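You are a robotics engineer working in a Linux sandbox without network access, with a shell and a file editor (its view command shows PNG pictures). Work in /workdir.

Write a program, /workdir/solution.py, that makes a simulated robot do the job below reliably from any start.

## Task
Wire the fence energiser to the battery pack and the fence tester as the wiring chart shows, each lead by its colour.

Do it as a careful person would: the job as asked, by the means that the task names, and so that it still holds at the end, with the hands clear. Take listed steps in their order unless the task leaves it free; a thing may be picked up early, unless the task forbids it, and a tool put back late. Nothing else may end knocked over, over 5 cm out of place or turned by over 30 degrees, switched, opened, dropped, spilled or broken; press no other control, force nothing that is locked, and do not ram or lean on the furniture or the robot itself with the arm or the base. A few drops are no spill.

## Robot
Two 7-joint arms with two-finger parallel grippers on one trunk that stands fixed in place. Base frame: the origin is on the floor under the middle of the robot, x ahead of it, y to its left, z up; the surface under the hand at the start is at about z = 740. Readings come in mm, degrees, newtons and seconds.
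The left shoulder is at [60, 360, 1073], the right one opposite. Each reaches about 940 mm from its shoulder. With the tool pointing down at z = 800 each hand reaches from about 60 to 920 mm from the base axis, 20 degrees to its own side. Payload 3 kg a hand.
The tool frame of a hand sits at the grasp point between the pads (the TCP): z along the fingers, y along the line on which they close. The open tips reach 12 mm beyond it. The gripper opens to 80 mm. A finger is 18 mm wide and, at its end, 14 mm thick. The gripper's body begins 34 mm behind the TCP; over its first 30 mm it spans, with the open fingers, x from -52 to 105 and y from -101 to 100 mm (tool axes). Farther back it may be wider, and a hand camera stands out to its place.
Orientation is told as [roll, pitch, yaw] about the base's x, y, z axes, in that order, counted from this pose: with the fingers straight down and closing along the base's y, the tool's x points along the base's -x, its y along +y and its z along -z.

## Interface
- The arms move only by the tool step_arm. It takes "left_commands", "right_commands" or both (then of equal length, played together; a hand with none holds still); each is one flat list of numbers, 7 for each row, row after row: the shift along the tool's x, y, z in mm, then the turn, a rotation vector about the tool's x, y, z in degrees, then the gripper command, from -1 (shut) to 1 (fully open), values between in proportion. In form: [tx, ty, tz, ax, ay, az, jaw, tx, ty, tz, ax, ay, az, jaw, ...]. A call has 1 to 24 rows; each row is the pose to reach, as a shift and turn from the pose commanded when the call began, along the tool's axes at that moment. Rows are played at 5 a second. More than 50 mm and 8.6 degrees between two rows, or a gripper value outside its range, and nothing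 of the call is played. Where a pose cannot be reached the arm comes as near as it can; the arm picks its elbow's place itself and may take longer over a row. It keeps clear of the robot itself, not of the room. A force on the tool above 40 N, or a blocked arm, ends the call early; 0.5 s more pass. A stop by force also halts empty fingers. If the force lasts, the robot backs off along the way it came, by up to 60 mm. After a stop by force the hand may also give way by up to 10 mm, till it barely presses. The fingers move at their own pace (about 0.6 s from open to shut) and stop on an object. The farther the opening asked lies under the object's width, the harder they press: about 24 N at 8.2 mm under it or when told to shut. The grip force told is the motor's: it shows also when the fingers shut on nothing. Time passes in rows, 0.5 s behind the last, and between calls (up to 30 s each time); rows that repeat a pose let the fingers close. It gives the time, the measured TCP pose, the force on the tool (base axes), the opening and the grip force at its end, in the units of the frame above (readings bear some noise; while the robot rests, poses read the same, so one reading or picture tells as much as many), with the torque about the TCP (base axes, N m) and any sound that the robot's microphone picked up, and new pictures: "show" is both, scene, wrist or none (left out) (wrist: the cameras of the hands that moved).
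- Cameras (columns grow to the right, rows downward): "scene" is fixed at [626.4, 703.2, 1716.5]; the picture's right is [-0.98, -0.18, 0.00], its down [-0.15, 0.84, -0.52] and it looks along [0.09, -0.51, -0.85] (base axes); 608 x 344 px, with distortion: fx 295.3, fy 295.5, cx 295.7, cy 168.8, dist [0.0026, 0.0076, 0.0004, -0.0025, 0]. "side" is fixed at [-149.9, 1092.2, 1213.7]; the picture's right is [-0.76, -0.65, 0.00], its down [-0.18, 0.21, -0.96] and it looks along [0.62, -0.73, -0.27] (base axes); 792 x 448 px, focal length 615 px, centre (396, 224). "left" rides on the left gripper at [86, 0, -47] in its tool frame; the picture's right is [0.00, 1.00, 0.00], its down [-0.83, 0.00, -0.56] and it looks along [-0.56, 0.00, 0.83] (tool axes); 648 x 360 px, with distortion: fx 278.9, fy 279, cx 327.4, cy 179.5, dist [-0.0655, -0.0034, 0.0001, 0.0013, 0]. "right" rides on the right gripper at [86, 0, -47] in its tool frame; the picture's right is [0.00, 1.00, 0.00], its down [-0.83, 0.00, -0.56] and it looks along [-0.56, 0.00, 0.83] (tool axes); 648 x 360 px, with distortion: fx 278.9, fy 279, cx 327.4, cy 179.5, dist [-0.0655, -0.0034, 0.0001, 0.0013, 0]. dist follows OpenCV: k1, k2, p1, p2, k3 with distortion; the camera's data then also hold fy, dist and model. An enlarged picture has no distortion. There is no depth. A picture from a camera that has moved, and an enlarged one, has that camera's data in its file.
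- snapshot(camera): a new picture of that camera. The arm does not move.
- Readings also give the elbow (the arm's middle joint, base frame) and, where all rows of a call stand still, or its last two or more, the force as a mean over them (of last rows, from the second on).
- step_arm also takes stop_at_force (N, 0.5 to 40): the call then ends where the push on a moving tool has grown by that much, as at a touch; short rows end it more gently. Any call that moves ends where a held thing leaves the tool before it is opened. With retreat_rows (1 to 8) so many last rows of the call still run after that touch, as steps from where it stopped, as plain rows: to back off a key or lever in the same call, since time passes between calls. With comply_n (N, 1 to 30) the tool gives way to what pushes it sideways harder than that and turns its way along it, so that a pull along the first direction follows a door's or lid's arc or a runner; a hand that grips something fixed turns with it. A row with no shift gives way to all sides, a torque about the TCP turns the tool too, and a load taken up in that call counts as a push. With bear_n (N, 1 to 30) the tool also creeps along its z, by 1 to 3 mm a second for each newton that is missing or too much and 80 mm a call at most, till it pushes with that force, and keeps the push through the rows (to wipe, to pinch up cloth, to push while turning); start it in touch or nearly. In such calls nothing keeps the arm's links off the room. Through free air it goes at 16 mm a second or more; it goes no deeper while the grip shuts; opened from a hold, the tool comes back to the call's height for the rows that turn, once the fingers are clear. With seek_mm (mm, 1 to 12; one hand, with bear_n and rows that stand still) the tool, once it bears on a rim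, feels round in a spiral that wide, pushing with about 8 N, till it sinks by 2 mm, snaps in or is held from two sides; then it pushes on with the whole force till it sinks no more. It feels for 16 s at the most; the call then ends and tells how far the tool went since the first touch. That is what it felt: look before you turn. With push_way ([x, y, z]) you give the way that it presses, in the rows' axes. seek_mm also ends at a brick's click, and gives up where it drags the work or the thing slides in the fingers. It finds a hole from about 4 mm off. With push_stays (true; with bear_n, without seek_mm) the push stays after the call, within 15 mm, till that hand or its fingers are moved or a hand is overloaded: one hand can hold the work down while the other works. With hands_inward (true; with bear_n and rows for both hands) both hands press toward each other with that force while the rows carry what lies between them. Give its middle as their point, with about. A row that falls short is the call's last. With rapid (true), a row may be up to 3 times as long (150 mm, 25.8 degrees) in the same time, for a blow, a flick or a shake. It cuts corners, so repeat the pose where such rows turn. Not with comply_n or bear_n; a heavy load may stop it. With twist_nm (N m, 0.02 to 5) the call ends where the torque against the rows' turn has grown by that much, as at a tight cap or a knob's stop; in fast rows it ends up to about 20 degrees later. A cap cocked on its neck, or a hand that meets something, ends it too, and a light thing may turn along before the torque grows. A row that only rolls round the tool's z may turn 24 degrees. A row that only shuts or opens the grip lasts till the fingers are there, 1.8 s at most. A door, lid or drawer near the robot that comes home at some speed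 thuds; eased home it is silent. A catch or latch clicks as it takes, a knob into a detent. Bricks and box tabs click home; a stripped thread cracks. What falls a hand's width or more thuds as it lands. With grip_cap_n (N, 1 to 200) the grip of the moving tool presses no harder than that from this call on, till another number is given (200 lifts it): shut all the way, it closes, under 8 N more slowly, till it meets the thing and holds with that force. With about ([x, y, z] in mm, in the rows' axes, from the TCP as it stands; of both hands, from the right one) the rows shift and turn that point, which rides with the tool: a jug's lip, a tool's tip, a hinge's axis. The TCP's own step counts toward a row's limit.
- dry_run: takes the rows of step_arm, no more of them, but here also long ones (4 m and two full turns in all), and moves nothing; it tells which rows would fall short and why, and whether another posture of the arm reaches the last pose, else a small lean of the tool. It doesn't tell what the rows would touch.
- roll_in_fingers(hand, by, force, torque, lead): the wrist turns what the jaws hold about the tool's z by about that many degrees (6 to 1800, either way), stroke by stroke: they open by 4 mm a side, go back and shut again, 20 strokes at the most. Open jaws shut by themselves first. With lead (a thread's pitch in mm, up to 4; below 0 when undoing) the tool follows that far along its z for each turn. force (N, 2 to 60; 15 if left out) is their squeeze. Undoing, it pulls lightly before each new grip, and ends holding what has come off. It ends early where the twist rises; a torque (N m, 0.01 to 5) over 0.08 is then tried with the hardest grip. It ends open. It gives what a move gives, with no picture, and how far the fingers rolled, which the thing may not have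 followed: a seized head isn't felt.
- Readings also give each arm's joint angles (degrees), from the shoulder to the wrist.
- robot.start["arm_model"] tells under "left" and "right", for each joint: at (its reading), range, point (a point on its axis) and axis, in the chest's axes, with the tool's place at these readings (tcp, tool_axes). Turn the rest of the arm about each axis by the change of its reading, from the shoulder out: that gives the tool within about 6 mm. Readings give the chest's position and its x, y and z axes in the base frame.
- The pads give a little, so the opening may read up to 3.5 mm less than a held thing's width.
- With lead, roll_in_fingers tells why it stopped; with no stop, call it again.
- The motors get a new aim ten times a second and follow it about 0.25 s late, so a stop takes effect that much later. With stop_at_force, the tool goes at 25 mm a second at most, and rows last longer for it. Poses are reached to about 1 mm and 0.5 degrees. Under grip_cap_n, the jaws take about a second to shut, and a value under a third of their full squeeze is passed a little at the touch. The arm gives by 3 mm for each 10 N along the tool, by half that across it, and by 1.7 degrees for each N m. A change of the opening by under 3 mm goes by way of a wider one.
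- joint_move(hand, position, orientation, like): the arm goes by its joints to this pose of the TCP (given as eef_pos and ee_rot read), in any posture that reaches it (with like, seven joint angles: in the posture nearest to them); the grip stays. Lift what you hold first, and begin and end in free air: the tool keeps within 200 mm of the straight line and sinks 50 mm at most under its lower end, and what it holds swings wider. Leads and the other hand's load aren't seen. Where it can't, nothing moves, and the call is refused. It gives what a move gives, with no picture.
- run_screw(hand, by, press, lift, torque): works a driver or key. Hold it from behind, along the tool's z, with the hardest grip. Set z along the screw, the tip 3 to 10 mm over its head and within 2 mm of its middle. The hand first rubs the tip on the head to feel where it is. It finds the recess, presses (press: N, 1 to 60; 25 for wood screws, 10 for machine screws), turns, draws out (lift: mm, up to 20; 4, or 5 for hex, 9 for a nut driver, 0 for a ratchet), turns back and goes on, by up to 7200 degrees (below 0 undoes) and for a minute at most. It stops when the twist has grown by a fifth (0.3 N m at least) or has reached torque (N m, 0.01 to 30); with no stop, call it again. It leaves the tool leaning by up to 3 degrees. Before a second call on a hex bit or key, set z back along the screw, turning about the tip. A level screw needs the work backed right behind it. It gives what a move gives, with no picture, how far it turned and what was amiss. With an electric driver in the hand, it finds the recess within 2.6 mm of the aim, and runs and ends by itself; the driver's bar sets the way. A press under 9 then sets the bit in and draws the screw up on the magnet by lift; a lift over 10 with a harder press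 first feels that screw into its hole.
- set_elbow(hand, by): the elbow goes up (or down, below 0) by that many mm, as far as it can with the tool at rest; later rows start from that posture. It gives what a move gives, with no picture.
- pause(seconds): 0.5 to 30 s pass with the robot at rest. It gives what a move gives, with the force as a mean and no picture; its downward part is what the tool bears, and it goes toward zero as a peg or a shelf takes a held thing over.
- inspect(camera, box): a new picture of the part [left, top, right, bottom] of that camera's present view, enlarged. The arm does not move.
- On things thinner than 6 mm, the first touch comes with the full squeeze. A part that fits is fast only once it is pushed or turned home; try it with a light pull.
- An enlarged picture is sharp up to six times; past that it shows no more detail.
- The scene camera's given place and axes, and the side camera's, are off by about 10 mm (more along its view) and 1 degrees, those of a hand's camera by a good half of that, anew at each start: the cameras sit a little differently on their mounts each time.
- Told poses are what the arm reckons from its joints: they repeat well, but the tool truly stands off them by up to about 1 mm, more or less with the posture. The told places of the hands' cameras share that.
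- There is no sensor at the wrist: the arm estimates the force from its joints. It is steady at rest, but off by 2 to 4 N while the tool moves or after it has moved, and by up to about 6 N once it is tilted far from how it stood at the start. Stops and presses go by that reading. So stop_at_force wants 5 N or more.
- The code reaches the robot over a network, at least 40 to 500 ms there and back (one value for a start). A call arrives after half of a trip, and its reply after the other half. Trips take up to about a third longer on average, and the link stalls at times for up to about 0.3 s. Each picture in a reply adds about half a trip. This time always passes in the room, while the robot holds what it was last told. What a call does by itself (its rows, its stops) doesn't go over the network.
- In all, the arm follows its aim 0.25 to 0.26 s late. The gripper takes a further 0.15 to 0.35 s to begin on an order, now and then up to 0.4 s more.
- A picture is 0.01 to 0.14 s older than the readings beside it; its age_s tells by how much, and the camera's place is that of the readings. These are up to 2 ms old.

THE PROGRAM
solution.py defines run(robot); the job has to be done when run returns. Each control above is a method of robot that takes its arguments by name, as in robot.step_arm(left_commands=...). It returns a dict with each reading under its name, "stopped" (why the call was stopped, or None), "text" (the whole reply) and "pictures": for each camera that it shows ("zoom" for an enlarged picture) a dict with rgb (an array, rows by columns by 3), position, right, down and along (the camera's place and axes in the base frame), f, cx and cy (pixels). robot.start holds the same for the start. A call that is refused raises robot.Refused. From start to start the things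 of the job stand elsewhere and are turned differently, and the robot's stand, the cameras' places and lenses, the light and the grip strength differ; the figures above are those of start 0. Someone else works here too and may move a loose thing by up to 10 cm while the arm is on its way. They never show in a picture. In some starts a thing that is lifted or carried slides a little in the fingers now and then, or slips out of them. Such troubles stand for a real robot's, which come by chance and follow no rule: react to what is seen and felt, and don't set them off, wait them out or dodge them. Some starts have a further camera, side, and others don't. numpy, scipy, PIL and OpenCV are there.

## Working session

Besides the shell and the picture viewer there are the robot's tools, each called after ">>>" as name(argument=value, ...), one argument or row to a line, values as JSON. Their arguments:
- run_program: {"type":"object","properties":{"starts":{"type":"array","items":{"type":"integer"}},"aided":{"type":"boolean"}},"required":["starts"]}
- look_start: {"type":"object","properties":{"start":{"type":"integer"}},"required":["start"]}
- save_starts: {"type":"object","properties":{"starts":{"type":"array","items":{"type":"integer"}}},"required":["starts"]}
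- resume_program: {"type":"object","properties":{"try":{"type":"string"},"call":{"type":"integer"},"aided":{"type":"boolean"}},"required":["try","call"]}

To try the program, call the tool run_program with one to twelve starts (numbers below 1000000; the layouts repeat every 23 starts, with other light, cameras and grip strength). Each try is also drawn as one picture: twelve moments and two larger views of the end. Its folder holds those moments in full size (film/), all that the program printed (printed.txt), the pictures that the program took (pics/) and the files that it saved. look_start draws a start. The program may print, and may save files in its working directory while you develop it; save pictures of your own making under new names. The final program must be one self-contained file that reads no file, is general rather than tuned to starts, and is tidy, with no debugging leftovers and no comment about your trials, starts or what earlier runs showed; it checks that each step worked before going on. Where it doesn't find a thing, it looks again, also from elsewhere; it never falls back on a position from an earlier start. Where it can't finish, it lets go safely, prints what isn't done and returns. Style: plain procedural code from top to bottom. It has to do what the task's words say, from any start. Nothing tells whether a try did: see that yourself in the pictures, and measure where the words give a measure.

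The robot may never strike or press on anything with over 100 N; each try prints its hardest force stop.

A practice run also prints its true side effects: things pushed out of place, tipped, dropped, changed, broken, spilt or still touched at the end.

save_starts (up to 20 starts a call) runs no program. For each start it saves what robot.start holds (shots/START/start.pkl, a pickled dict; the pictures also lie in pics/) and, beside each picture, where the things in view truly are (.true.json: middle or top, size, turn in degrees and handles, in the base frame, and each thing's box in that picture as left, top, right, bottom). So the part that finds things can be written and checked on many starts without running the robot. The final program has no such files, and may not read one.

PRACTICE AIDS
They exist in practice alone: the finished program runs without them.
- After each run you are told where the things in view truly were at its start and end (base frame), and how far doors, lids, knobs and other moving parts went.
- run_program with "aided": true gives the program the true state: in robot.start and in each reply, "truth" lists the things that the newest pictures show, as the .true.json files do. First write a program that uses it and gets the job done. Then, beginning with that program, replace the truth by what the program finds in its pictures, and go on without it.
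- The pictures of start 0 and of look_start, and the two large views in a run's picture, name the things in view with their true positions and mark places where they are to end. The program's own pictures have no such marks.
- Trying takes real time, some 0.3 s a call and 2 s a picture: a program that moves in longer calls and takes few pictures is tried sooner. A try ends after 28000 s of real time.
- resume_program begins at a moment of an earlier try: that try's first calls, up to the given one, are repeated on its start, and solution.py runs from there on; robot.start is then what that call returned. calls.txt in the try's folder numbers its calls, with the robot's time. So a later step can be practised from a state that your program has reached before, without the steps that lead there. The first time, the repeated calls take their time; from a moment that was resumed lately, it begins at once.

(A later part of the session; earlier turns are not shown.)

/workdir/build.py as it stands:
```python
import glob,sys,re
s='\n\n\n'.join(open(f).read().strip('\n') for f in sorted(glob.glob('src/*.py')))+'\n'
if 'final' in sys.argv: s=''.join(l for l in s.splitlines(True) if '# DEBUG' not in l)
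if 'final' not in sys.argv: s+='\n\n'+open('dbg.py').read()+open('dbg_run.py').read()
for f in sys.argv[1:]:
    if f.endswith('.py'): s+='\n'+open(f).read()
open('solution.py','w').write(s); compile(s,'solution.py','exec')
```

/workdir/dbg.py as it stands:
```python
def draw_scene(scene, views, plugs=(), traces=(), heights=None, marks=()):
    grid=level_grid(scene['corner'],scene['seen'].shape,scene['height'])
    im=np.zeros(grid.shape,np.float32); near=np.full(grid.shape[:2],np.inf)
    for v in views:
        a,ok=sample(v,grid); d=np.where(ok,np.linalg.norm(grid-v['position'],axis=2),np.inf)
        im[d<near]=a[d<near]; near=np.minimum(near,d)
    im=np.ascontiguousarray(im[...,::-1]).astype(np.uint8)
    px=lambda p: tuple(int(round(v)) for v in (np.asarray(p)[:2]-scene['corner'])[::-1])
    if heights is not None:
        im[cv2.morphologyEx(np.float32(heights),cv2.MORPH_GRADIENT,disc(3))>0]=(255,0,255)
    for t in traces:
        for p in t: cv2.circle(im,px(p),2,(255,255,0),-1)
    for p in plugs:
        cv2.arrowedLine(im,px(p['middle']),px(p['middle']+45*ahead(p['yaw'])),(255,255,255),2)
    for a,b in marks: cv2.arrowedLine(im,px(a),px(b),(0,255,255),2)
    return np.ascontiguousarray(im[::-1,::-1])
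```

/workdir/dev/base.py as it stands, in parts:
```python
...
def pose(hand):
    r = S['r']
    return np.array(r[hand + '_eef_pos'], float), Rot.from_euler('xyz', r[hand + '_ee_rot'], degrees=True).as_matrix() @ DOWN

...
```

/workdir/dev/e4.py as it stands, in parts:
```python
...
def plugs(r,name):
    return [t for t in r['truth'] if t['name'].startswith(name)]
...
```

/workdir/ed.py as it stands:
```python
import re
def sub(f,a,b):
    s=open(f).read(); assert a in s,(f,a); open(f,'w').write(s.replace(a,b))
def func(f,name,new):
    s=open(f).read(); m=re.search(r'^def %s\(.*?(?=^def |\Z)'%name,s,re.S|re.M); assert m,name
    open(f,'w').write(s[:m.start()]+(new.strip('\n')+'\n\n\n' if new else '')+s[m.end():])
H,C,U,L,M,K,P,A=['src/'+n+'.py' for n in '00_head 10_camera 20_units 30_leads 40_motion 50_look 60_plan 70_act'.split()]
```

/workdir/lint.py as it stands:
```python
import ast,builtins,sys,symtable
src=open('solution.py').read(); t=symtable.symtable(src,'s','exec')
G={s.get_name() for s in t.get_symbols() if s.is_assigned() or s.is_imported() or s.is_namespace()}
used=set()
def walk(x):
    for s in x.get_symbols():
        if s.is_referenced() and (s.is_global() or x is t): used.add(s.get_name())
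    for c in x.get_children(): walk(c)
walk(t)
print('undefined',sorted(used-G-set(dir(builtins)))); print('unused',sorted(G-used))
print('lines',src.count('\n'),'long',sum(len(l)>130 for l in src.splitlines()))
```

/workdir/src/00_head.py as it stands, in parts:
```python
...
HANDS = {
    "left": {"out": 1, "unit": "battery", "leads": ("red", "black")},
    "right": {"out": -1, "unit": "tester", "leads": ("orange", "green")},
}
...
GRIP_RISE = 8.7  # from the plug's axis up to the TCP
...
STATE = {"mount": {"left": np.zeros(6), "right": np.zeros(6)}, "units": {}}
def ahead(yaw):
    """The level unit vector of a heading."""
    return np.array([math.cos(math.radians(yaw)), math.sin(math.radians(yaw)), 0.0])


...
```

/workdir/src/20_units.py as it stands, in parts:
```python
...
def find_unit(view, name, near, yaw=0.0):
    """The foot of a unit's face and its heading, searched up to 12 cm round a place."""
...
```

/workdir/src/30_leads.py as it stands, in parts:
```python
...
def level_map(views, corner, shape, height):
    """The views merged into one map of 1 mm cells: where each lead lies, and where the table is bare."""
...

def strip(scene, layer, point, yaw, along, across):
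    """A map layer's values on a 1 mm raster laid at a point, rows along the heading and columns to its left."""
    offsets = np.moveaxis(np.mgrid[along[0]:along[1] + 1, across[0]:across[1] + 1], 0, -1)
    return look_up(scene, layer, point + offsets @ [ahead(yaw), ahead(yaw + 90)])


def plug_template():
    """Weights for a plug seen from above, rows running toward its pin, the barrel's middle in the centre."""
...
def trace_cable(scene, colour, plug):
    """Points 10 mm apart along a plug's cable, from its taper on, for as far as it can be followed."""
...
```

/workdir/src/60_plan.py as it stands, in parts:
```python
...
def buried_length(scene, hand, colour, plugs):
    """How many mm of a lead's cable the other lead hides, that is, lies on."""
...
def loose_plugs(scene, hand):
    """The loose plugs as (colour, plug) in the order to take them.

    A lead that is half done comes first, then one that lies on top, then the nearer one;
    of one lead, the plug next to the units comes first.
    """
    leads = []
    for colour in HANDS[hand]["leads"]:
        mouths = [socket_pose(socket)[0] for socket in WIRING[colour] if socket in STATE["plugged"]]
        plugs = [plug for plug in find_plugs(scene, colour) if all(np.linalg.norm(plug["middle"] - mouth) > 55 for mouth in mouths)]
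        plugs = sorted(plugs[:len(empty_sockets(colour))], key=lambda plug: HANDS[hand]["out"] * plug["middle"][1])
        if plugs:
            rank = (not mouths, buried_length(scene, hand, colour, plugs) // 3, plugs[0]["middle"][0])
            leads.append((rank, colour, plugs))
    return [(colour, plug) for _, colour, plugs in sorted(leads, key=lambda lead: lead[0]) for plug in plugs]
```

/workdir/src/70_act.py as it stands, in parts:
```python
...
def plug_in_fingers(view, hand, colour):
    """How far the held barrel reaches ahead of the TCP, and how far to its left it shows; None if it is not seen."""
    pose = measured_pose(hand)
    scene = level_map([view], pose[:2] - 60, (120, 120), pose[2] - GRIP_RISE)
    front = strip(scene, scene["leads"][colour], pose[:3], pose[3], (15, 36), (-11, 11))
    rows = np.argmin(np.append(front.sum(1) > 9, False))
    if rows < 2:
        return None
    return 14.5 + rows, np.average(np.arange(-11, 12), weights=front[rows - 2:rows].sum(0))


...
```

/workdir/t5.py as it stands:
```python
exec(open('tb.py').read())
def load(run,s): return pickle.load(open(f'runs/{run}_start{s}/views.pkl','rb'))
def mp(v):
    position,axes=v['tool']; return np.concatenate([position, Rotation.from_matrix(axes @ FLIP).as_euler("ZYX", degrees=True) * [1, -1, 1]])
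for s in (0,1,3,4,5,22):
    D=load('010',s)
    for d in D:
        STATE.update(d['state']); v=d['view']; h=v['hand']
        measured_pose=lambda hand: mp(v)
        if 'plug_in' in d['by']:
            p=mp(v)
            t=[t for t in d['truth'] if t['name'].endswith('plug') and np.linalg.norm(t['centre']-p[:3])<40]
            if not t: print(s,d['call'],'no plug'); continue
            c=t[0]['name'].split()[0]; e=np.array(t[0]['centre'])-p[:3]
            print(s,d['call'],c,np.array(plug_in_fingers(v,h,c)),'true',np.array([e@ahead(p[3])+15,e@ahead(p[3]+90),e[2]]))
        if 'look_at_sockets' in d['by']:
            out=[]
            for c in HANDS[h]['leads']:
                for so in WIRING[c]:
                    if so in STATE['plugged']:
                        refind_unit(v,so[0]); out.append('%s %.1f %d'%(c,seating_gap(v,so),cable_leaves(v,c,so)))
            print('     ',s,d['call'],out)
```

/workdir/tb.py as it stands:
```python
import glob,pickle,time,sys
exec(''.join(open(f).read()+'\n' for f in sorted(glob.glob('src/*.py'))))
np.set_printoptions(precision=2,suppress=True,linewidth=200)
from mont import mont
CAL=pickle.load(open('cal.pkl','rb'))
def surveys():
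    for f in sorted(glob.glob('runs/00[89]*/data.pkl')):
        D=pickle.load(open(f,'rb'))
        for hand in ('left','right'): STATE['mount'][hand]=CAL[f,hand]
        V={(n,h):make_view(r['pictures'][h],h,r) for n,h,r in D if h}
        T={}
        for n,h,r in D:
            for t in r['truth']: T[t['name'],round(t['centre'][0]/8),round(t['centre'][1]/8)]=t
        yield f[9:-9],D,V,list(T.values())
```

View /workdir/v/a.png

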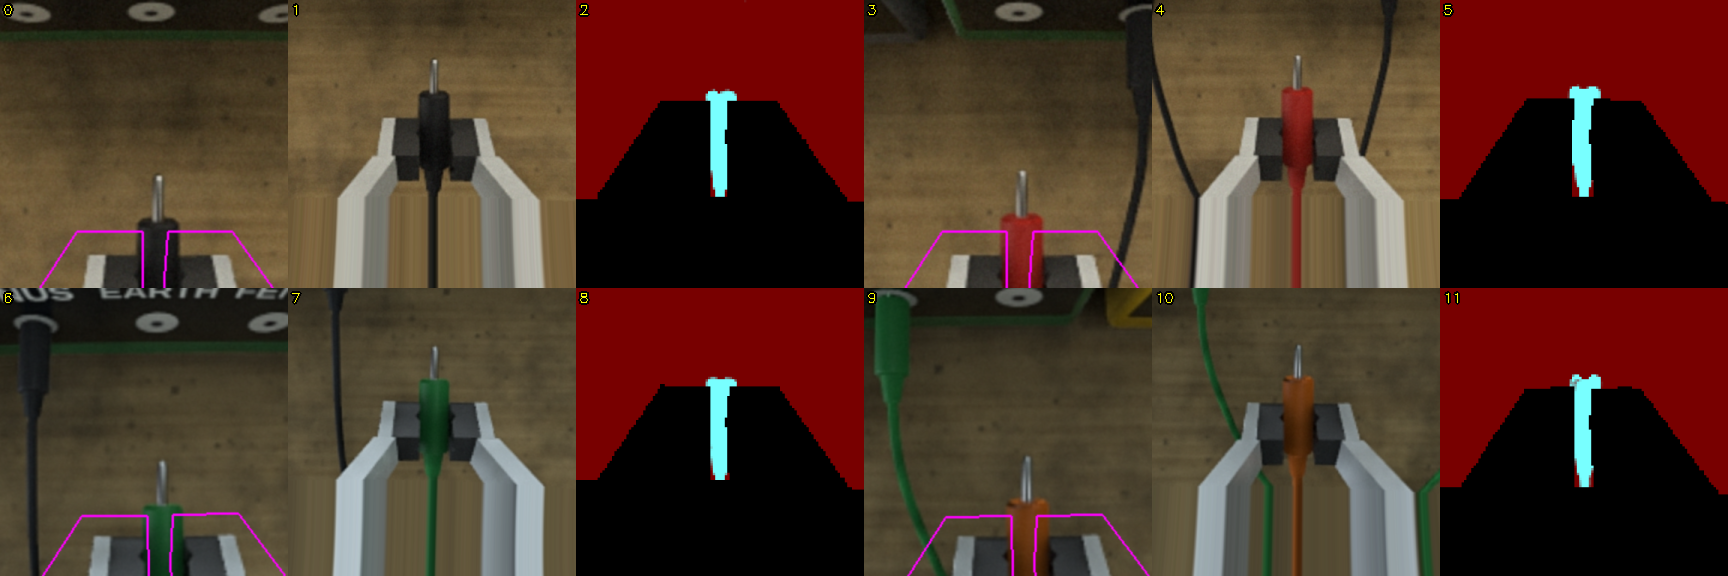

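```bash
cd /workdir && python - <<'E'
from ed import *
sub(A,"""    scene = level_map([view], pose[:2] - 60, (120, 120), pose[2] - GRIP_RISE)
""","""    scene = level_map([dict(view, open=np.ones_like(view["open"]))], pose[:2] - 60, (120, 120), pose[2] - GRIP_RISE)
""")
sub(A,"""    if rows < 2:
        return None
    return 14.5 + rows, np.average(np.arange(-11, 12), weights=front[rows - 2:rows].sum(0))""","""    if rows < 2:
        return None
    return 14.5 + rows, np.average(np.arange(-11, 12), weights=front[:rows].sum(0))""")
func(L,'strip','''
def strip(scene, layer, point, yaw, along, across):
    """A map layer's values on a 1 mm raster laid at a point, rows along the heading and columns to its left."""
    offsets = np.moveaxis(np.mgrid[along[0]:along[1] + 1, across[0]:across[1] + 1], 0, -1)
    cells = (point + offsets @ [ahead(yaw), ahead(yaw + 90)])[..., :2] - scene["corner"]
    return cv2.remap(np.asarray(layer, np.float32), np.float32(cells[..., ::-1]), None, cv2.INTER_LINEAR)
''')
E
python t5.py 2>&1 | grep true | cut -c1-150; python t5.py | grep -v true | grep -E " ([2-9]|1[0-9]|1\.[3-9])[.0-9]* [01]'| 0'"; grep -h "plug" runs/010_start1/printed.txt | head; ls runs/010_start1
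```

```text
0 31 black [21.5  -0.92] true [23.6  -0.25 -8.7 ]
0 50 black [23.5  -0.98] true [25.3   0.06 -8.7 ]
0 88 red [22.5  -0.69] true [24.9   0.29 -8.5 ]
1 49 red [22.5  -0.93] true [25.2   0.82 -8.8 ]
1 69 red [22.5 -1.3] true [26.4   0.08 -8.4 ]
1 108 black [23.5  -1.29] true [26.4  -0.34 -9.  ]
1 128 black [23.5  -0.88] true [26.3   0.84 -9.  ]
1 183 green [21.5  -0.83] true [ 22.81  -0.69 -10.8 ]
1 202 green [21.5  -0.93] true [24.5   0.03 -8.1 ]
1 208 green [22.5  -0.68] true [24.7 -0.4 -8.8]
1 227 orange [21.5  -1.24] true [23.7  -0.58 -8.3 ]
1 247 orange [22.5 -1.2] true [24.6  -0.17 -9.  ]
1 252 orange [22.5  -1.34] true [23.9  -0.19 -9.  ]
1 274 orange [21.5  -0.84] true [23.8   0.32 -9.  ]
3 31 black [21.5  -0.16] true [24.3   0.72 -9.1 ]
3 97 black [23.5  -0.16] true [26.7   0.64 -8.9 ]
3 147 red [22.5  -0.15] true [24.6  0.4 -8.8]
4 65 black [22.5   0.12] true [25.1  -0.32 -9.  ]
4 85 black [22.5   0.55] true [24.81  0.58 -9.3 ]
4 120 red [21.5   0.23] true [24.    0.16 -8.7 ]
4 219 green [20.5   0.08] true [24.02  0.05 -9.  ]
4 237 green [21.5  0.1] true [25.01  0.27 -8.5 ]
4 255 green [21.5   0.04] true [24.9   0.31 -8.8 ]
4 273 green [21.5 -0. ] true [25.13 -0.02 -9.1 ]
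4 291 green [20.5   0.31] true [23.61  0.13 -8.9 ]
4 309 green [20.5   0.16] true [24.2   0.37 -9.5 ]
4 327 green [21.5   0.21] true [24.5  0.3 -9.6]
4 345 green [20.5   0.14] true [24.61  0.2  -9.  ]
4 363 green [21.5   0.06] true [24.68  0.68 -9.5 ]
4 381 green [20.5   0.56] true [24.47  0.8  -9.6 ]
4 399 green [21.5   0.05] true [24.38  0.66 -9.5 ]
4 417 green [20.5   0.27] true [23.62  0.02 -9.5 ]
5 31 black [22.5  -0.54] true [24.3  0.  -8.1]
5 50 black [22.5  -0.05] true [25.2   0.06 -8.2 ]
5 88 red [21.5  -0.87] true [24.5   0.18 -8.6 ]
5 108 red [23.5  -0.58] true [25.01 -0.59 -9.9 ]
5 131 green [22.5  -0.89] true [24.5   0.03 -9.2 ]
5 137 green [20.5  -1.15] true [22.41 -0.38 -9.5 ]
22 31 black [22.5  -0.97] true [24.2  -0.32 -8.8 ]
22 67 black [22.5  -1.22] true [23.79 -0.55 -7.3 ]
22 107 red [21.5  -0.98] true [23.3   0.41 -9.4 ]
22 178 orange [21.5   0.27] true [24.7   0.34 -9.2 ]
22 247 green [22.5   0.19] true [24.94 -0.34 -8.2 ]
Still running in the background as job /tmp/bash_jobs.1000/972e04528fe2 (pid 2736).
```

```bash
cd /workdir && kill -- -$(cat /tmp/bash_jobs.1000/972e04528fe2/pid); cat /tmp/bash_jobs.1000/972e04528fe2/stdout | tail -5; cat > t7.py <<'E'
exec(open('t5.py').read().split('for s in')[0])
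import cProfile
d=[d for d in load('010',1) if d['call']==108][0]; STATE.update(d['state']); v=d['view']
t=time.time(); print(find_unit(v,'energiser',STATE['units']['energiser']['middle'])); print(time.time()-t)
E
python t7.py; uptime
```

```text
22 31 black [22.5  -0.97] true [24.2  -0.32 -8.8 ]
22 67 black [22.5  -1.22] true [23.79 -0.55 -7.3 ]
22 107 red [21.5  -0.98] true [23.3   0.41 -9.4 ]
22 178 orange [21.5   0.27] true [24.7   0.34 -9.2 ]
22 247 green [22.5   0.19] true [24.94 -0.34 -8.2 ]
{'middle': array([744.82, 148.75, 740.  ]), 'yaw': -0.4, 'score': np.float32(0.7503984)}
2.034510850906372
 12:09:10 up  1:05,  0 users,  load average: 1.00, 0.96, 0.81
```

```bash
cd /workdir && python - <<'E'
from ed import *
sub(P,"""            rank = (not mouths, buried_length(scene, hand, colour, plugs) // 3, plugs[0]["middle"][0])
""","""            middle = np.vstack([trace_cable(scene, colour, plug) for plug in plugs]).mean(0)
            rank = (not mouths, buried_length(scene, hand, colour, plugs) // 3, middle @ [0.5, HANDS[hand]["out"], 0])
""")
E
python build.py; python lint.py
```

```text
undefined []
unused ['time']
lines 1106 long 17
```

>>> run_program(
  starts=[0,1,3,4,5,22],
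  aided=true,
)

```text
start 0: the program ran to its end; ended at 614 s after 277 calls; force stops 0; side effects: none; picture: runs/011_start0/film.png
truly, at the start (base frame, mm): red lead middle [761.0, 380.0, 743.0]; red plug middle [866.0, 436.0, 746.0], turned -70.0 degrees; red plug middle [889.0, 372.0, 746.0], turned -70.0 degrees; black lead middle [601.0, 591.0, 743.0]; black plug middle [716.0, 546.0, 746.0], turned -127.0 degrees; black plug middle [675.0, 491.0, 746.0], turned -127.0 degrees; green lead middle [752.0, -232.0, 744.0]; green plug middle [865.0, -185.0, 746.0], turned -81.0 degrees; green plug middle [876.0, -252.0, 746.0], turned -81.0 degrees; orange lead middle [657.0, -276.0, 743.0]; orange plug middle [762.0, -210.0, 746.0], turned -74.0 degrees; orange plug middle [781.0, -275.0, 746.0], turned -74.0 degrees; fence tester middle [795.0, -80.0, 795.0], turned -90.0 degrees; battery pack middle [795.0, 280.0, 811.0], turned -90.0 degrees; fence energiser middle [795.0, 100.0, 800.0], turned -90.0 degrees
truly, at the end (base frame, mm): red lead middle [619.0, 248.0, 759.0]; red plug middle [733.0, 305.0, 780.0], turned -90.0 degrees; red plug middle [733.0, 175.0, 780.0], turned -90.0 degrees; black lead middle [618.0, 188.0, 760.0]; black plug middle [733.0, 254.0, 780.0], turned -91.0 degrees; black plug middle [733.0, 126.0, 780.0], turned -90.0 degrees; green lead middle [622.0, -12.0, 759.0]; green plug middle [733.0, 74.0, 780.0], turned -90.0 degrees; green plug middle [733.0, -106.0, 780.0], turned -90.0 degrees; orange lead middle [617.0, -9.0, 760.0]; orange plug middle [733.0, 25.0, 780.0], turned -90.0 degrees; orange plug middle [733.0, -54.0, 780.0], turned -90.0 degrees; label middle [788.0, 695.0, 815.0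], turned -90.0 degrees; battery pack middle [796.0, 279.0, 811.0], turned -90.0 degrees; fence tester middle [796.0, -80.0, 795.0], turned -90.0 degrees; follower middle [755.0, -500.0, 760.0], turned -90.0 degrees

start 1: the program ran to its end; ended at 437 s after 201 calls; force stops 0; side effects: none; picture: runs/011_start1/film.png
truly, at the start (base frame, mm): red lead middle [644.0, 449.0, 743.0]; red plug middle [762.0, 488.0, 746.0], turned -87.0 degrees; red plug middle [765.0, 420.0, 746.0], turned -87.0 degrees; black lead middle [737.0, 633.0, 743.0]; black plug middle [856.0, 596.0, 746.0], turned -123.0 degrees; black plug middle [818.0, 539.0, 746.0], turned -123.0 degrees; green lead middle [575.0, -31.0, 742.0]; green plug middle [697.0, -18.0, 746.0], turned -100.0 degrees; green plug middle [686.0, -84.0, 746.0], turned -100.0 degrees; orange lead middle [580.0, -196.0, 742.0]; orange plug middle [701.0, -171.0, 746.0], turned -94.0 degrees; orange plug middle [696.0, -238.0, 746.0], turned -94.0 degrees; fence tester middle [795.0, -30.0, 795.0], turned -90.0 degrees; battery pack middle [795.0, 330.0, 811.0], turned -90.0 degrees; follower middle [755.0, -450.0, 760.0], turned -90.0 degrees
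truly, at the end (base frame, mm): red lead middle [619.0, 284.0, 758.0]; red plug middle [733.0, 355.0, 780.0], turned -89.0 degrees; red plug middle [733.0, 225.0, 780.0], turned -90.0 degrees; black lead middle [618.0, 241.0, 760.0]; black plug middle [733.0, 304.0, 780.0], turned -91.0 degrees; black plug middle [733.0, 176.0, 780.0], turned -90.0 degrees; green lead middle [622.0, 35.0, 759.0]; green plug middle [733.0, 124.0, 780.0], turned -90.0 degrees; green plug middle [733.0, -56.0, 780.0], turned -90.0 degrees; orange lead middle [616.0, 40.0, 761.0]; orange plug middle [733.0, 75.0, 780.0], turned -90.0 degrees; orange plug middle [733.0, -4.0, 780.0], turned -90.0 degrees; label middle [788.0, 745.0, 815.0], turned -90.0 degrees; battery pack middle [796.0, 330.0, 811.0], turned -90.0 degrees; fence tester middle [796.0, -30.0, 795.0], turned -90.0 degrees; follower middle [755.0, -450.0, 760.0], turned -90.0 degrees

start 3: the program ran to its end; ended at 434 s after 203 calls; force stops 1, the hardest at 40 N; side effects: none; picture: runs/011_start3/film.png
truly, at the start (base frame, mm): red lead middle [635.0, 371.0, 743.0]; red plug middle [739.0, 439.0, 746.0], turned -73.0 degrees; red plug middle [759.0, 374.0, 746.0], turned -73.0 degrees; black lead middle [587.0, 561.0, 742.0]; black plug middle [710.0, 547.0, 746.0], turned -112.0 degrees; black plug middle [684.0, 485.0, 746.0], turned -112.0 degrees; green lead middle [576.0, -27.0, 742.0]; green plug middle [691.0, -72.0, 746.0], turned -127.0 degrees; green plug middle [650.0, -126.0, 746.0], turned -127.0 degrees; orange lead middle [632.0, -354.0, 743.0]; orange plug middle [728.0, -277.0, 746.0], turned -67.0 degrees; orange plug middle [754.0, -340.0, 746.0], turned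 -67.0 degrees; fence tester middle [795.0, -80.0, 795.0], turned -90.0 degrees; battery pack middle [795.0, 280.0, 811.0], turned -90.0 degrees; fence energiser middle [795.0, 100.0, 800.0], turned -90.0 degrees
truly, at the end (base frame, mm): red lead middle [618.0, 239.0, 759.0]; red plug middle [733.0, 305.0, 780.0], turned -90.0 degrees; red plug middle [733.0, 175.0, 780.0], turned -90.0 degrees; black lead middle [618.0, 189.0, 760.0]; black plug middle [733.0, 254.0, 780.0], turned -90.0 degrees; black plug middle [733.0, 126.0, 780.0], turned -90.0 degrees; green lead middle [622.0, -14.0, 760.0]; green plug middle [733.0, 74.0, 780.0], turned -90.0 degrees; green plug middle [733.0, -106.0, 780.0], turned -90.0 degrees; orange lead middle [616.0, -10.0, 760.0]; orange plug middle [733.0, 25.0, 780.0], turned -90.0 degrees; orange plug middle [733.0, -54.0, 780.0], turned -90.0 degrees; label middle [788.0, 695.0, 815.0], turned -90.0 degrees; fence tester middle [796.0, -80.0, 795.0], turned -90.0 degrees; battery pack middle [796.0, 279.0, 811.0], turned -90.0 degrees; follower middle [755.0, -500.0, 760.0], turned -90.0 degrees

start 4: the program ran to its end; ended at 769 s after 344 calls; force stops 1, the hardest at 40 N; side effects: none; picture: runs/011_start4/film.png
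truly, at the start (base frame, mm): red lead middle [810.0, 470.0, 743.0]; red plug middle [925.0, 428.0, 746.0], turned -126.0 degrees; red plug middle [887.0, 371.0, 746.0], turned -127.0 degrees; black lead middle [745.0, 483.0, 745.0]; black plug middle [868.0, 491.0, 747.0], turned -100.0 degrees; black plug middle [854.0, 426.0, 747.0], turned -102.0 degrees; green lead middle [800.0, -208.0, 745.0]; green plug middle [917.0, -188.0, 746.0], turned -101.0 degrees; green plug middle [918.0, -257.0, 746.0], turned -98.0 degrees; orange lead middle [728.0, -193.0, 743.0]; orange plug middle [852.0, -208.0, 746.0], turned -109.0 degrees; orange plug middle [824.0, -268.0, 746.0], turned -110.0 degrees; battery pack middle [777.0, 285.0, 811.0], turned -84.0 degrees; fence tester middle [795.0, -80.0, 795.0], turned -90.0 degrees; fence energiser middle [795.0, 100.0, 800.0], turned -90.0 degrees
truly, at the end (base frame, mm): red lead middle [613.0, 229.0, 760.0]; red plug middle [722.0, 305.0, 780.0], turned -83.0 degrees; red plug middle [733.0, 175.0, 780.0], turned -90.0 degrees; black lead middle [615.0, 183.0, 759.0]; black plug middle [728.0, 253.0, 780.0], turned -85.0 degrees; black plug middle [733.0, 126.0, 780.0], turned -90.0 degrees; green lead middle [622.0, -13.0, 759.0]; green plug middle [733.0, 74.0, 780.0], turned -90.0 degrees; green plug middle [733.0, -105.0, 780.0], turned -91.0 degrees; orange lead middle [616.0, -8.0, 760.0]; orange plug middle [733.0, 25.0, 780.0], turned -90.0 degrees; orange plug middle [732.0, -53.0, 780.0], turned -90.0 degrees; battery pack middle [788.0, 285.0, 811.0], turned -84.0 degrees; label middle [788.0, 695.0, 815.0], turned -90.0 degrees; fence tester middle [796.0, -80.0, 795.0], turned -90.0 degrees; follower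 middle [755.0, -500.0, 760.0], turned -90.0 degrees

start 5: the program ran to its end; ended at 530 s after 246 calls; force stops 0; side effects: none; picture: runs/011_start5/film.png
truly, at the start (base frame, mm): red lead middle [793.0, 427.0, 743.0]; red plug middle [908.0, 473.0, 746.0], turned -84.0 degrees; red plug middle [915.0, 406.0, 746.0], turned -84.0 degrees; black lead middle [639.0, 552.0, 743.0]; black plug middle [762.0, 564.0, 746.0], turned -101.0 degrees; black plug middle [749.0, 497.0, 746.0], turned -101.0 degrees; green lead middle [600.0, -282.0, 744.0]; green plug middle [685.0, -189.0, 746.0], turned -55.0 degrees; green plug middle [714.0, -244.0, 747.0], turned -60.0 degrees; orange lead middle [687.0, -323.0, 743.0]; orange plug middle [798.0, -268.0, 746.0], turned -80.0 degrees; orange plug middle [810.0, -335.0, 746.0], turned -79.0 degrees; battery pack middle [793.0, 282.0, 811.0], turned -91.0 degrees; fence tester middle [795.0, -80.0, 795.0], turned -90.0 degrees; fence energiser middle [795.0, 100.0, 800.0], turned -90.0 degrees
truly, at the end (base frame, mm): red lead middle [618.0, 240.0, 759.0]; red plug middle [732.0, 309.0, 780.0], turned -91.0 degrees; red plug middle [733.0, 175.0, 780.0], turned -90.0 degrees; black lead middle [617.0, 192.0, 760.0]; black plug middle [731.0, 257.0, 780.0], turned -92.0 degrees; black plug middle [733.0, 126.0, 780.0], turned -90.0 degrees; green lead middle [623.0, -13.0, 760.0]; green plug middle [733.0, 74.0, 780.0], turned -90.0 degrees; green plug middle [733.0, -105.0, 780.0], turned -90.0 degrees; orange lead middle [616.0, -10.0, 760.0]; orange plug middle [732.0, 25.0, 780.0], turned -90.0 degrees; orange plug middle [733.0, -53.0, 780.0], turned -90.0 degrees; label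 middle [788.0, 695.0, 815.0], turned -90.0 degrees; battery pack middle [795.0, 282.0, 811.0], turned -91.0 degrees; fence tester middle [796.0, -80.0, 795.0], turned -90.0 degrees; follower middle [755.0, -500.0, 760.0], turned -90.0 degrees

start 22: the program ran to its end; ended at 575 s after 270 calls; force stops 0; side effects: none; picture: runs/011_start22/film.png
truly, at the start (base frame, mm): red lead middle [815.0, 389.0, 743.0]; red plug middle [920.0, 388.0, 746.0], turned -89.0 degrees; red plug middle [921.0, 320.0, 746.0], turned -89.0 degrees; black lead middle [738.0, 519.0, 743.0]; black plug middle [859.0, 546.0, 746.0], turned -94.0 degrees; black plug middle [855.0, 478.0, 746.0], turned -94.0 degrees; green lead middle [706.0, -237.0, 743.0]; green plug middle [817.0, -183.0, 746.0], turned -80.0 degrees; green plug middle [829.0, -249.0, 746.0], turned -80.0 degrees; orange lead middle [683.0, -356.0, 743.0]; orange plug middle [788.0, -291.0, 746.0], turned -74.0 degrees; orange plug middle [807.0, -356.0, 746.0], turned -74.0 degrees; battery pack middle [781.0, 282.0, 811.0], turned -89.0 degrees; fence tester middle [772.0, -88.0, 795.0], turned -93.0 degrees; fence energiser middle [795.0, 100.0, 800.0], turned -90.0 degrees
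truly, at the end (base frame, mm): red lead middle [624.0, 258.0, 760.0]; red plug middle [725.0, 305.0, 780.0], turned -87.0 degrees; red plug middle [733.0, 175.0, 780.0], turned -90.0 degrees; black lead middle [615.0, 189.0, 759.0]; black plug middle [726.0, 254.0, 780.0], turned -89.0 degrees; black plug middle [733.0, 126.0, 780.0], turned -90.0 degrees; green lead middle [623.0, -16.0, 759.0]; green plug middle [733.0, 74.0, 780.0], turned -90.0 degrees; green plug middle [732.0, -112.0, 780.0], turned -91.0 degrees; orange lead middle [616.0, -13.0, 760.0]; orange plug middle [733.0, 25.0, 780.0], turned -90.0 degrees; orange plug middle [733.0, -60.0, 780.0], turned -90.0 degrees; label middle [788.0, 695.0, 815.0], turned -90.0 degrees; battery pack middle [789.0, 282.0, 811.0], turned -88.0 degrees; fence tester middle [796.0, -86.0, 795.0], turned -90.0 degrees; follower middle [755.0, -500.0, 760.0], turned -90.0 degrees
```

```bash
cd /workdir; cat > odd.sh <<'E'
for f in runs/$1_start*/log.txt; do echo "== $f  tugs $(grep -c ' TUG ' $f) picks $(grep -c ' PICK ' $f) presses $(grep -c ' press ' $f)"; grep -E "FAIL|GAP|CRASH|press False|dry|STOP|thud|pop|Refus" $f | grep -v "HEARD snap" | cut -c1-${2:-210}; cat ${f%log.txt}printed.txt; done
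E
bash odd.sh 011
```

```text
== runs/011_start0/log.txt  tugs 4 picks 9 presses 15
 112.9 PLUGFAIL ('energiser', 'PLUS')
 169.2   press False 3.0
 212.7   press False 2.0
 257.7   press False 3.2
 303.7   press False 3.4
 470.6   press False 1.2
 515.2   press False 0.7
 599.6   press False -1.0
== runs/011_start1/log.txt  tugs 1 picks 8 presses 16
 118.1   press False 6.6
 158.9   press False 8.6
 204.3   press False 6.0
 245.6   press False 4.7
 296.2   press False 1.1
 336.7   press False 0.8
 377.5   press False 0.8
 421.5   press False 2.8
== runs/011_start22/log.txt  tugs 4 picks 8 presses 16
 116.5   press False 4.4
 157.4   press False 3.4
 201.4   press False 6.2
 241.9   press False 2.9
      #147 r [661.3, -195.2, 755.2] [-0.2, 35.1, -175.9] F [0.1, -0.8, -2.2] w 24.5 q [-31, 54, 43, 113, -124, 29, -78] STOP stopped in row 3 (right hand): the force on the tool changed by as much as was asked;
 369.3   GAP ('energiser', 'EARTH') 1.1
 400.8   press False 0.2
 449.3   GAP ('energiser', 'FENCE') 1.1
 449.3   GAP ('energiser', 'EARTH') 1.3
 462.9   press False -4.1
 508.3   GAP ('energiser', 'FENCE') 1.3
 521.0   press False -1.4
 560.8   press False -0.1
== runs/011_start3/log.txt  tugs 1 picks 8 presses 16
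 116.2   press False -0.5
 158.5   press False -0.1
      #86 l [676.1, 487.6, 755.5] [0.1, 34.8, 158.0] F [1.4, -1.2, -1.4] w 24.3 q [-52, 54, 29, 114, -60, -6, -179] STOP stopped in row 3 (left hand): the force on the tool passed its limit at 40 N (the reading
 200.9   press False 3.4
 243.4   press False 3.7
 293.1   press False 2.0
 334.0   press False 0.2
 377.2   press False 2.0
 419.4   press False 2.9
== runs/011_start4/log.txt  tugs 7 picks 10 presses 12
 152.9   press False 3.5
 199.7   press False 1.9
 244.7   GAP ('battery', 'MINUS') 1.1
 270.9 PLUGFAIL ('energiser', 'PLUS')
 319.8 PLUGFAIL ('energiser', 'PLUS')
 339.2   GAP ('battery', 'MINUS') 1.1
 374.5   GAP ('battery', 'MINUS') 1.1
 408.5   press False 3.3
      #199 l [675.3, 444.9, 755.4] [0.1, 35.1, -145.9] F [-1.0, -0.7, -0.2] w 33.4 q [-20, 41, 10, 111, -110, 18, -54] STOP stopped in row 3 (left hand): the force on the tool passed its limit at 40 N (the read
 450.5   press False 2.7
 637.5   GAP ('tester', 'EARTH') 1.1
 716.8   GAP ('energiser', 'FENCE') 1.0
 716.8   GAP ('energiser', 'EARTH') 1.1
 716.8   GAP ('tester', 'EARTH') 1.1
 762.1   GAP ('energiser', 'FENCE') 1.1
 762.1   GAP ('tester', 'EARTH') 1.1
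== runs/011_start5/log.txt  tugs 3 picks 8 presses 15
 117.8   press False 3.6
 161.2   press False 5.7
 204.0   press False 4.6
 245.2   press False 3.9
 303.5   GAP ('energiser', 'EARTH') 1.9
 316.0   press False -5.7
 391.5   press False 0.1
 515.4   press False 0.5
```

View /workdir/runs/011_start4/film.png

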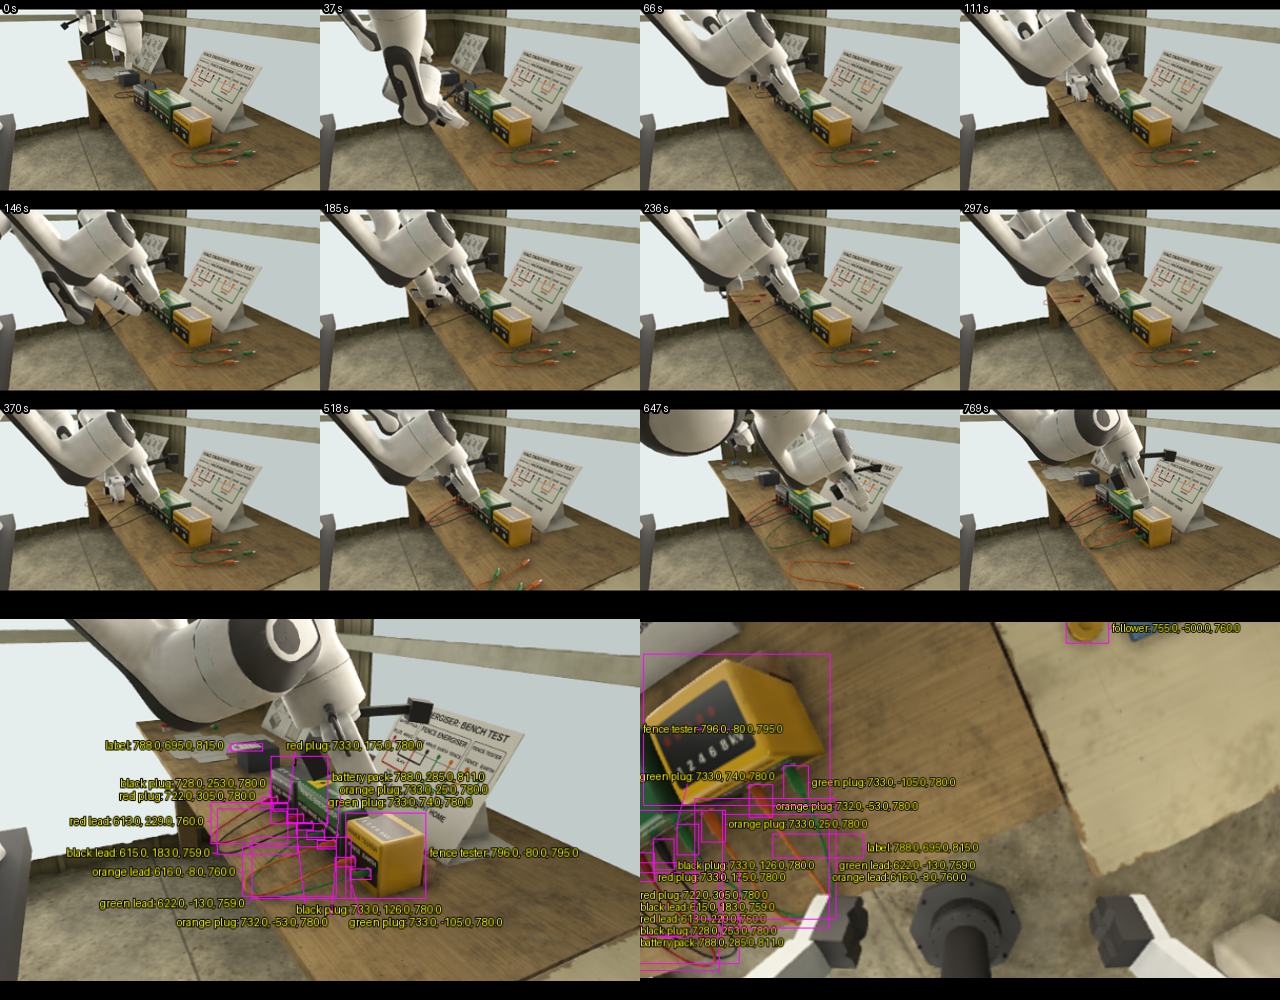

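```bash
cd /workdir && grep -B7 -A3 PLUGFAIL runs/011_start0/log.txt | cut -c1-250; grep -B4 PLUGFAIL runs/011_start4/log.txt | cut -c1-250; echo; grep -B10 -A12 "#86 " runs/011_start3/log.txt | cut -c1-400; echo;  grep -B4 -A4 "#199 " runs/011_start4/log.txt | cut -c1-400; echo; grep -B4 -A5 "press False 8.6" runs/011_start1/log.txt | cut -c1-300;  grep -B4 -A5 "press False -1.4" runs/011_start22/log.txt | cut -c1-300
```

```text
  95.2 PICK red [691.7 396.9 755.2 -19.   35. ] skew 0.0
      #42 l [691.6, 397.0, 890.2] [0.2, 34.9, 161.0] F [-0.1, -0.9, 1.2] w 36.0 q [-54, 37, 42, 123, -60, 1, -163]   
      #43 l [691.4, 397.0, 800.3] [0.2, 34.8, 161.0] F [0.6, -1.3, -0.4] w 36.0 q [-28, 43, 13, 116, -65, -13, -152]   
      #45 l [691.4, 396.2, 755.0] [0.2, 34.8, 161.0] F [0.4, -0.2, 2.9] w 24.0 q [-18, 48, 2, 113, -59, -20, -154]   
      #46 l [691.4, 396.1, 755.1] [-0.1, 35.2, 160.8] F [2.0, -0.4, 0.0] w 11.7 q [-17, 48, 1, 113, -57, -22, -154]   
 108.4   picked [692.  396.1 755.2 -19.   35.    0. ]
      #47 l [679.9, 232.4, 817.3] [-0.1, 46.5, -180.0] F [1.8, -0.8, 1.3] w 11.7 q [43, 46, -31, 128, -3, -32, -147]   
 112.9 PLUGFAIL ('energiser', 'PLUS')
      #48 l [691.9, 396.7, 816.4] [0.2, 35.0, 160.9] F [-0.7, -2.0, -0.5] w 11.5 q [-33, 41, 18, 117, -66, -11, -153]   
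      #49 l [691.9, 397.0, 757.1] [0.2, 35.0, 160.9] F [1.5, -1.2, 0.4] w 11.7 q [-19, 48, 3, 113, -59, -20, -154]   
      #50 l [691.9, 397.2, 757.2] [0.2, 35.0, 160.9] F [1.3, -1.2, -0.2] w 23.7 q [-19, 48, 3, 113, -59, -20, -154]   
      #120 l [649.0, 415.8, 755.4] [-0.2, 35.1, 162.7] F [-0.1, -1.6, 2.7] w 23.8 q [-17, 45, 0, 124, -45, -26, -167]   
      #121 l [648.9, 415.8, 755.5] [-0.2, 35.1, 162.7] F [-0.2, -1.5, 1.1] w 11.9 q [-17, 45, 0, 124, -45, -26, -167]   
 267.2   picked [649.  415.6 755.2 -17.   35.    0. ]
      #122 l [657.7, 303.5, 816.4] [0.0, 42.4, 179.9] F [-0.6, -1.2, 1.0] w 11.9 q [19, 37, -14, 134, 0, -33, -167]   
 270.9 PLUGFAIL ('energiser', 'PLUS')
--
      #141 l [647.6, 414.6, 755.6] [0.0, 35.0, 167.1] F [-2.0, -1.9, 2.7] w 24.2 q [-10, 44, -5, 125, -41, -29, -163]   
      #142 l [647.6, 414.6, 755.6] [0.0, 35.0, 167.1] F [-1.1, -1.4, 0.8] w 11.9 q [-10, 44, -5, 125, -41, -29, -163]   
 316.3   picked [648.3 414.8 755.2 -13.   35.    0. ]
      #143 l [657.6, 303.2, 816.4] [-0.1, 42.2, 179.6] F [0.4, 0.0, 0.7] w 11.9 q [19, 37, -13, 134, -1, -32, -167]   
 319.8 PLUGFAIL ('energiser', 'PLUS')

 166.5   unit battery [746.  278.5] -0.4 0.73
 166.5   gap ('battery', 'PLUS') 0.3
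 166.5   gap ('energiser', 'PLUS') -0.0
      #77 l [596.2, 389.2, 990.5] [-0.2, 35.0, -160.2] F [0.7, -1.4, -1.4] w 79.9 q [-34, -2, 25, 143, -57, 6, -113]   
      #79 l [596.3, 389.0, 990.3] [-0.2, 35.0, -160.3] F [0.9, -1.2, -1.2] w 79.9 q [-34, -2, 25, 143, -57, 6, -112]   
      #80 l [785.5, 419.3, 954.9] [0.1, 32.1, -159.8] F [1.4, 0.3, 0.9] w 79.9 q [-29, 32, 25, 103, -54, 22, -124]   
 175.4 MAP 4 left black [682.7 483.8] -22 0.81 | black [708.5 546.4] -22 0.82
 175.4 PICK black [676.2 486.4 755.2 -22.   35. ] skew 0.0
      #83 l [676.5, 486.3, 889.8] [0.0, 34.8, 157.8] F [-0.9, -2.3, -0.5] w 36.4 q [-73, 44, 54, 123, -52, 7, -186]   
      #84 l [676.3, 486.4, 800.3] [0.1, 34.8, 157.9] F [-1.2, -1.9, -1.6] w 36.4 q [-59, 50, 37, 118, -58, -2, -181]   
      #86 l [676.1, 487.6, 755.5] [0.1, 34.8, 158.0] F [1.4, -1.2, -1.4] w 24.3 q [-52, 54, 29, 114, -60, -6, -179] STOP stopped in row 3 (left hand): the force on the tool passed its limit at 40 N (the readings are from after the stop); the commanded pose is now the measured one  
      #87 l [676.0, 487.6, 755.5] [0.0, 34.8, 157.9] F [0.5, -0.7, -1.9] w 11.5 q [-52, 54, 29, 114, -60, -7, -179]   
 187.8   picked [676.  487.3 755.2 -22.   35.    0. ]
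      #88 l [680.1, 188.8, 816.1] [-0.1, 48.4, 179.8] F [-0.5, -0.2, -0.5] w 11.5 q [43, 46, -23, 125, 13, -32, -161]   
      #89 l [680.2, 124.4, 815.9] [0.3, 51.1, 179.8] F [1.1, 0.3, -0.1] w 11.5 q [53, 50, -27, 120, 22, -30, -161]   
 194.6   held [22.5 -1.1] [(array([11.8,  0.6, -4.9]), -90.0, 107)]
 194.6   unit energiser [744.5  98.6] -0.4 0.74
      #91 l [701.1, 125.7, 788.6] [-0.2, 35.3, 179.5] F [-0.8, -0.7, -0.6] w 11.5 q [45, 48, -22, 113, 15, -10, -161]   
      #92 l [718.8, 125.3, 788.3] [-0.3, 34.9, 179.4] F [-11.8, -0.8, -1.7] w 11.5 q [43, 49, -21, 109, 13, -7, -161]   
 200.9   press False 3.4
      #93 l [723.8, 125.1, 788.4] [0.0, 34.2, 179.4] F [-21.9, -0.6, 1.1] w 11.5 q [42, 49, -20, 108, 13, -6, -161]  HEARD snap 
 203.1   press True -1.6
 203.1 PLUGGED ('energiser', 'MINUS')

 426.4 MAP 10 left red [678.7 451. ] 59 0.84
 426.4 PICK red [675.1 445.  755.2  35.   35. ] skew -24.0
      #196 l [675.4, 444.9, 889.2] [0.1, 35.1, -144.9] F [0.9, 0.7, -0.4] w 36.3 q [-22, 23, 12, 121, -83, 17, -79]   
      #197 l [675.4, 444.7, 800.2] [0.1, 35.1, -145.0] F [1.7, 0.4, 1.2] w 36.3 q [-21, 35, 10, 115, -102, 18, -61]   
      #199 l [675.3, 444.9, 755.4] [0.1, 35.1, -145.9] F [-1.0, -0.7, -0.2] w 33.4 q [-20, 41, 10, 111, -110, 18, -54] STOP stopped in row 3 (left hand): the force on the tool passed its limit at 40 N (the readings are from after the stop); the commanded pose is now the measured one  
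      #200 l [675.3, 444.8, 755.6] [0.1, 35.1, -145.9] F [-1.4, -0.4, 0.1] w 12.1 q [-20, 41, 10, 111, -110, 18, -54]   
 439.1   picked [675.6 444.7 755.2  34.   35.    0. ]
      #201 l [657.3, 295.1, 816.6] [0.3, 50.8, -171.7] F [-0.6, -1.4, 0.3] w 12.1 q [-33, 36, 37, 124, -145, 34, -42]   
 444.1   held [25.5  0. ] [(array([12.7,  1.9, -5.6]), -83.0, 106)]

 152.6   held [23.5 -0.7] [(array([10.7,  0.9, -6.6]), -91.0, 106)]
 152.6   unit battery [745.4 328.2] 0.0 0.82
      #69 l [700.7, 355.3, 788.5] [0.2, 34.9, -179.9] F [-3.1, 3.6, -1.9] w 12.2 q [-41, 49, 37, 109, -117, 15, -90]   
      #70 l [713.3, 354.8, 789.0] [0.4, 34.8, -179.9] F [-7.4, 2.1, -2.4] w 12.2 q [-40, 50, 36, 107, -113, 15, -93]   
 158.9   press False 8.6
      #71 l [723.8, 355.6, 788.7] [0.4, 34.5, -180.0] F [-18.4, 3.9, -2.8] w 11.9 q [-39, 51, 35, 105, -110, 14, -96]  HEARD snap 
 161.2   press True -1.9
 161.2 PLUGGED ('battery', 'PLUS')
      #72 l [723.8, 355.6, 788.8] [0.4, 34.5, -180.0] F [-2.4, 4.0, -3.3] w 24.1 q [-39, 51, 35, 105, -110, 14, -96]   
      #73 l [719.2, 356.1, 833.3] [0.3, 35.0, 180.0] F [-2.3, 3.1, -3.5] w 24.1 q [-40, 44, 35, 109, -103, 12, -100]   
      #241 r [721.7, 24.2, 848.5] [0.1, 37.8, -179.8] F [1.1, -0.4, -0.7] w 27.5 q [-7, 60, 50, 89, -101, 46, -89]   
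      #242 r [721.9, 24.8, 788.6] [0.1, 37.9, -179.8] F [1.7, -0.7, -0.6] w 27.5 q [-4, 66, 47, 85, -106, 44, -85]   
      #243 r [721.9, 24.8, 788.7] [0.1, 37.9, -179.8] F [1.6, -0.3, -0.7] w 11.6 q [-4, 66, 47, 85, -106, 44, -85]   
      #244 r [723.4, 25.3, 789.0] [0.3, 37.0, -180.0] F [-22.3, -2.8, -0.5] w 11.6 q [-4, 67, 47, 84, -104, 45, -87]   
 521.0   press False -1.4
      #245 r [723.4, 25.3, 789.0] [0.3, 37.0, -179.9] F [1.2, -0.2, -0.8] w 23.8 q [-4, 66, 47, 84, -104, 45, -87]   
      #246 r [721.3, 21.7, 833.8] [0.1, 37.7, 179.4] F [-0.6, -0.1, -2.3] w 23.8 q [-5, 61, 48, 89, -101, 46, -87]   
      #247 r [609.8, -21.7, 851.0] [0.2, 55.0, -179.8] F [1.7, 0.9, -1.7] w 79.9 q [-12, 43, 50, 120, -127, 54, -52]   
 526.4   unit energiser [745.9  99.4] 0.0 0.63
 526.4   unit tester [745.2 -85.9] 0.8 0.83
```

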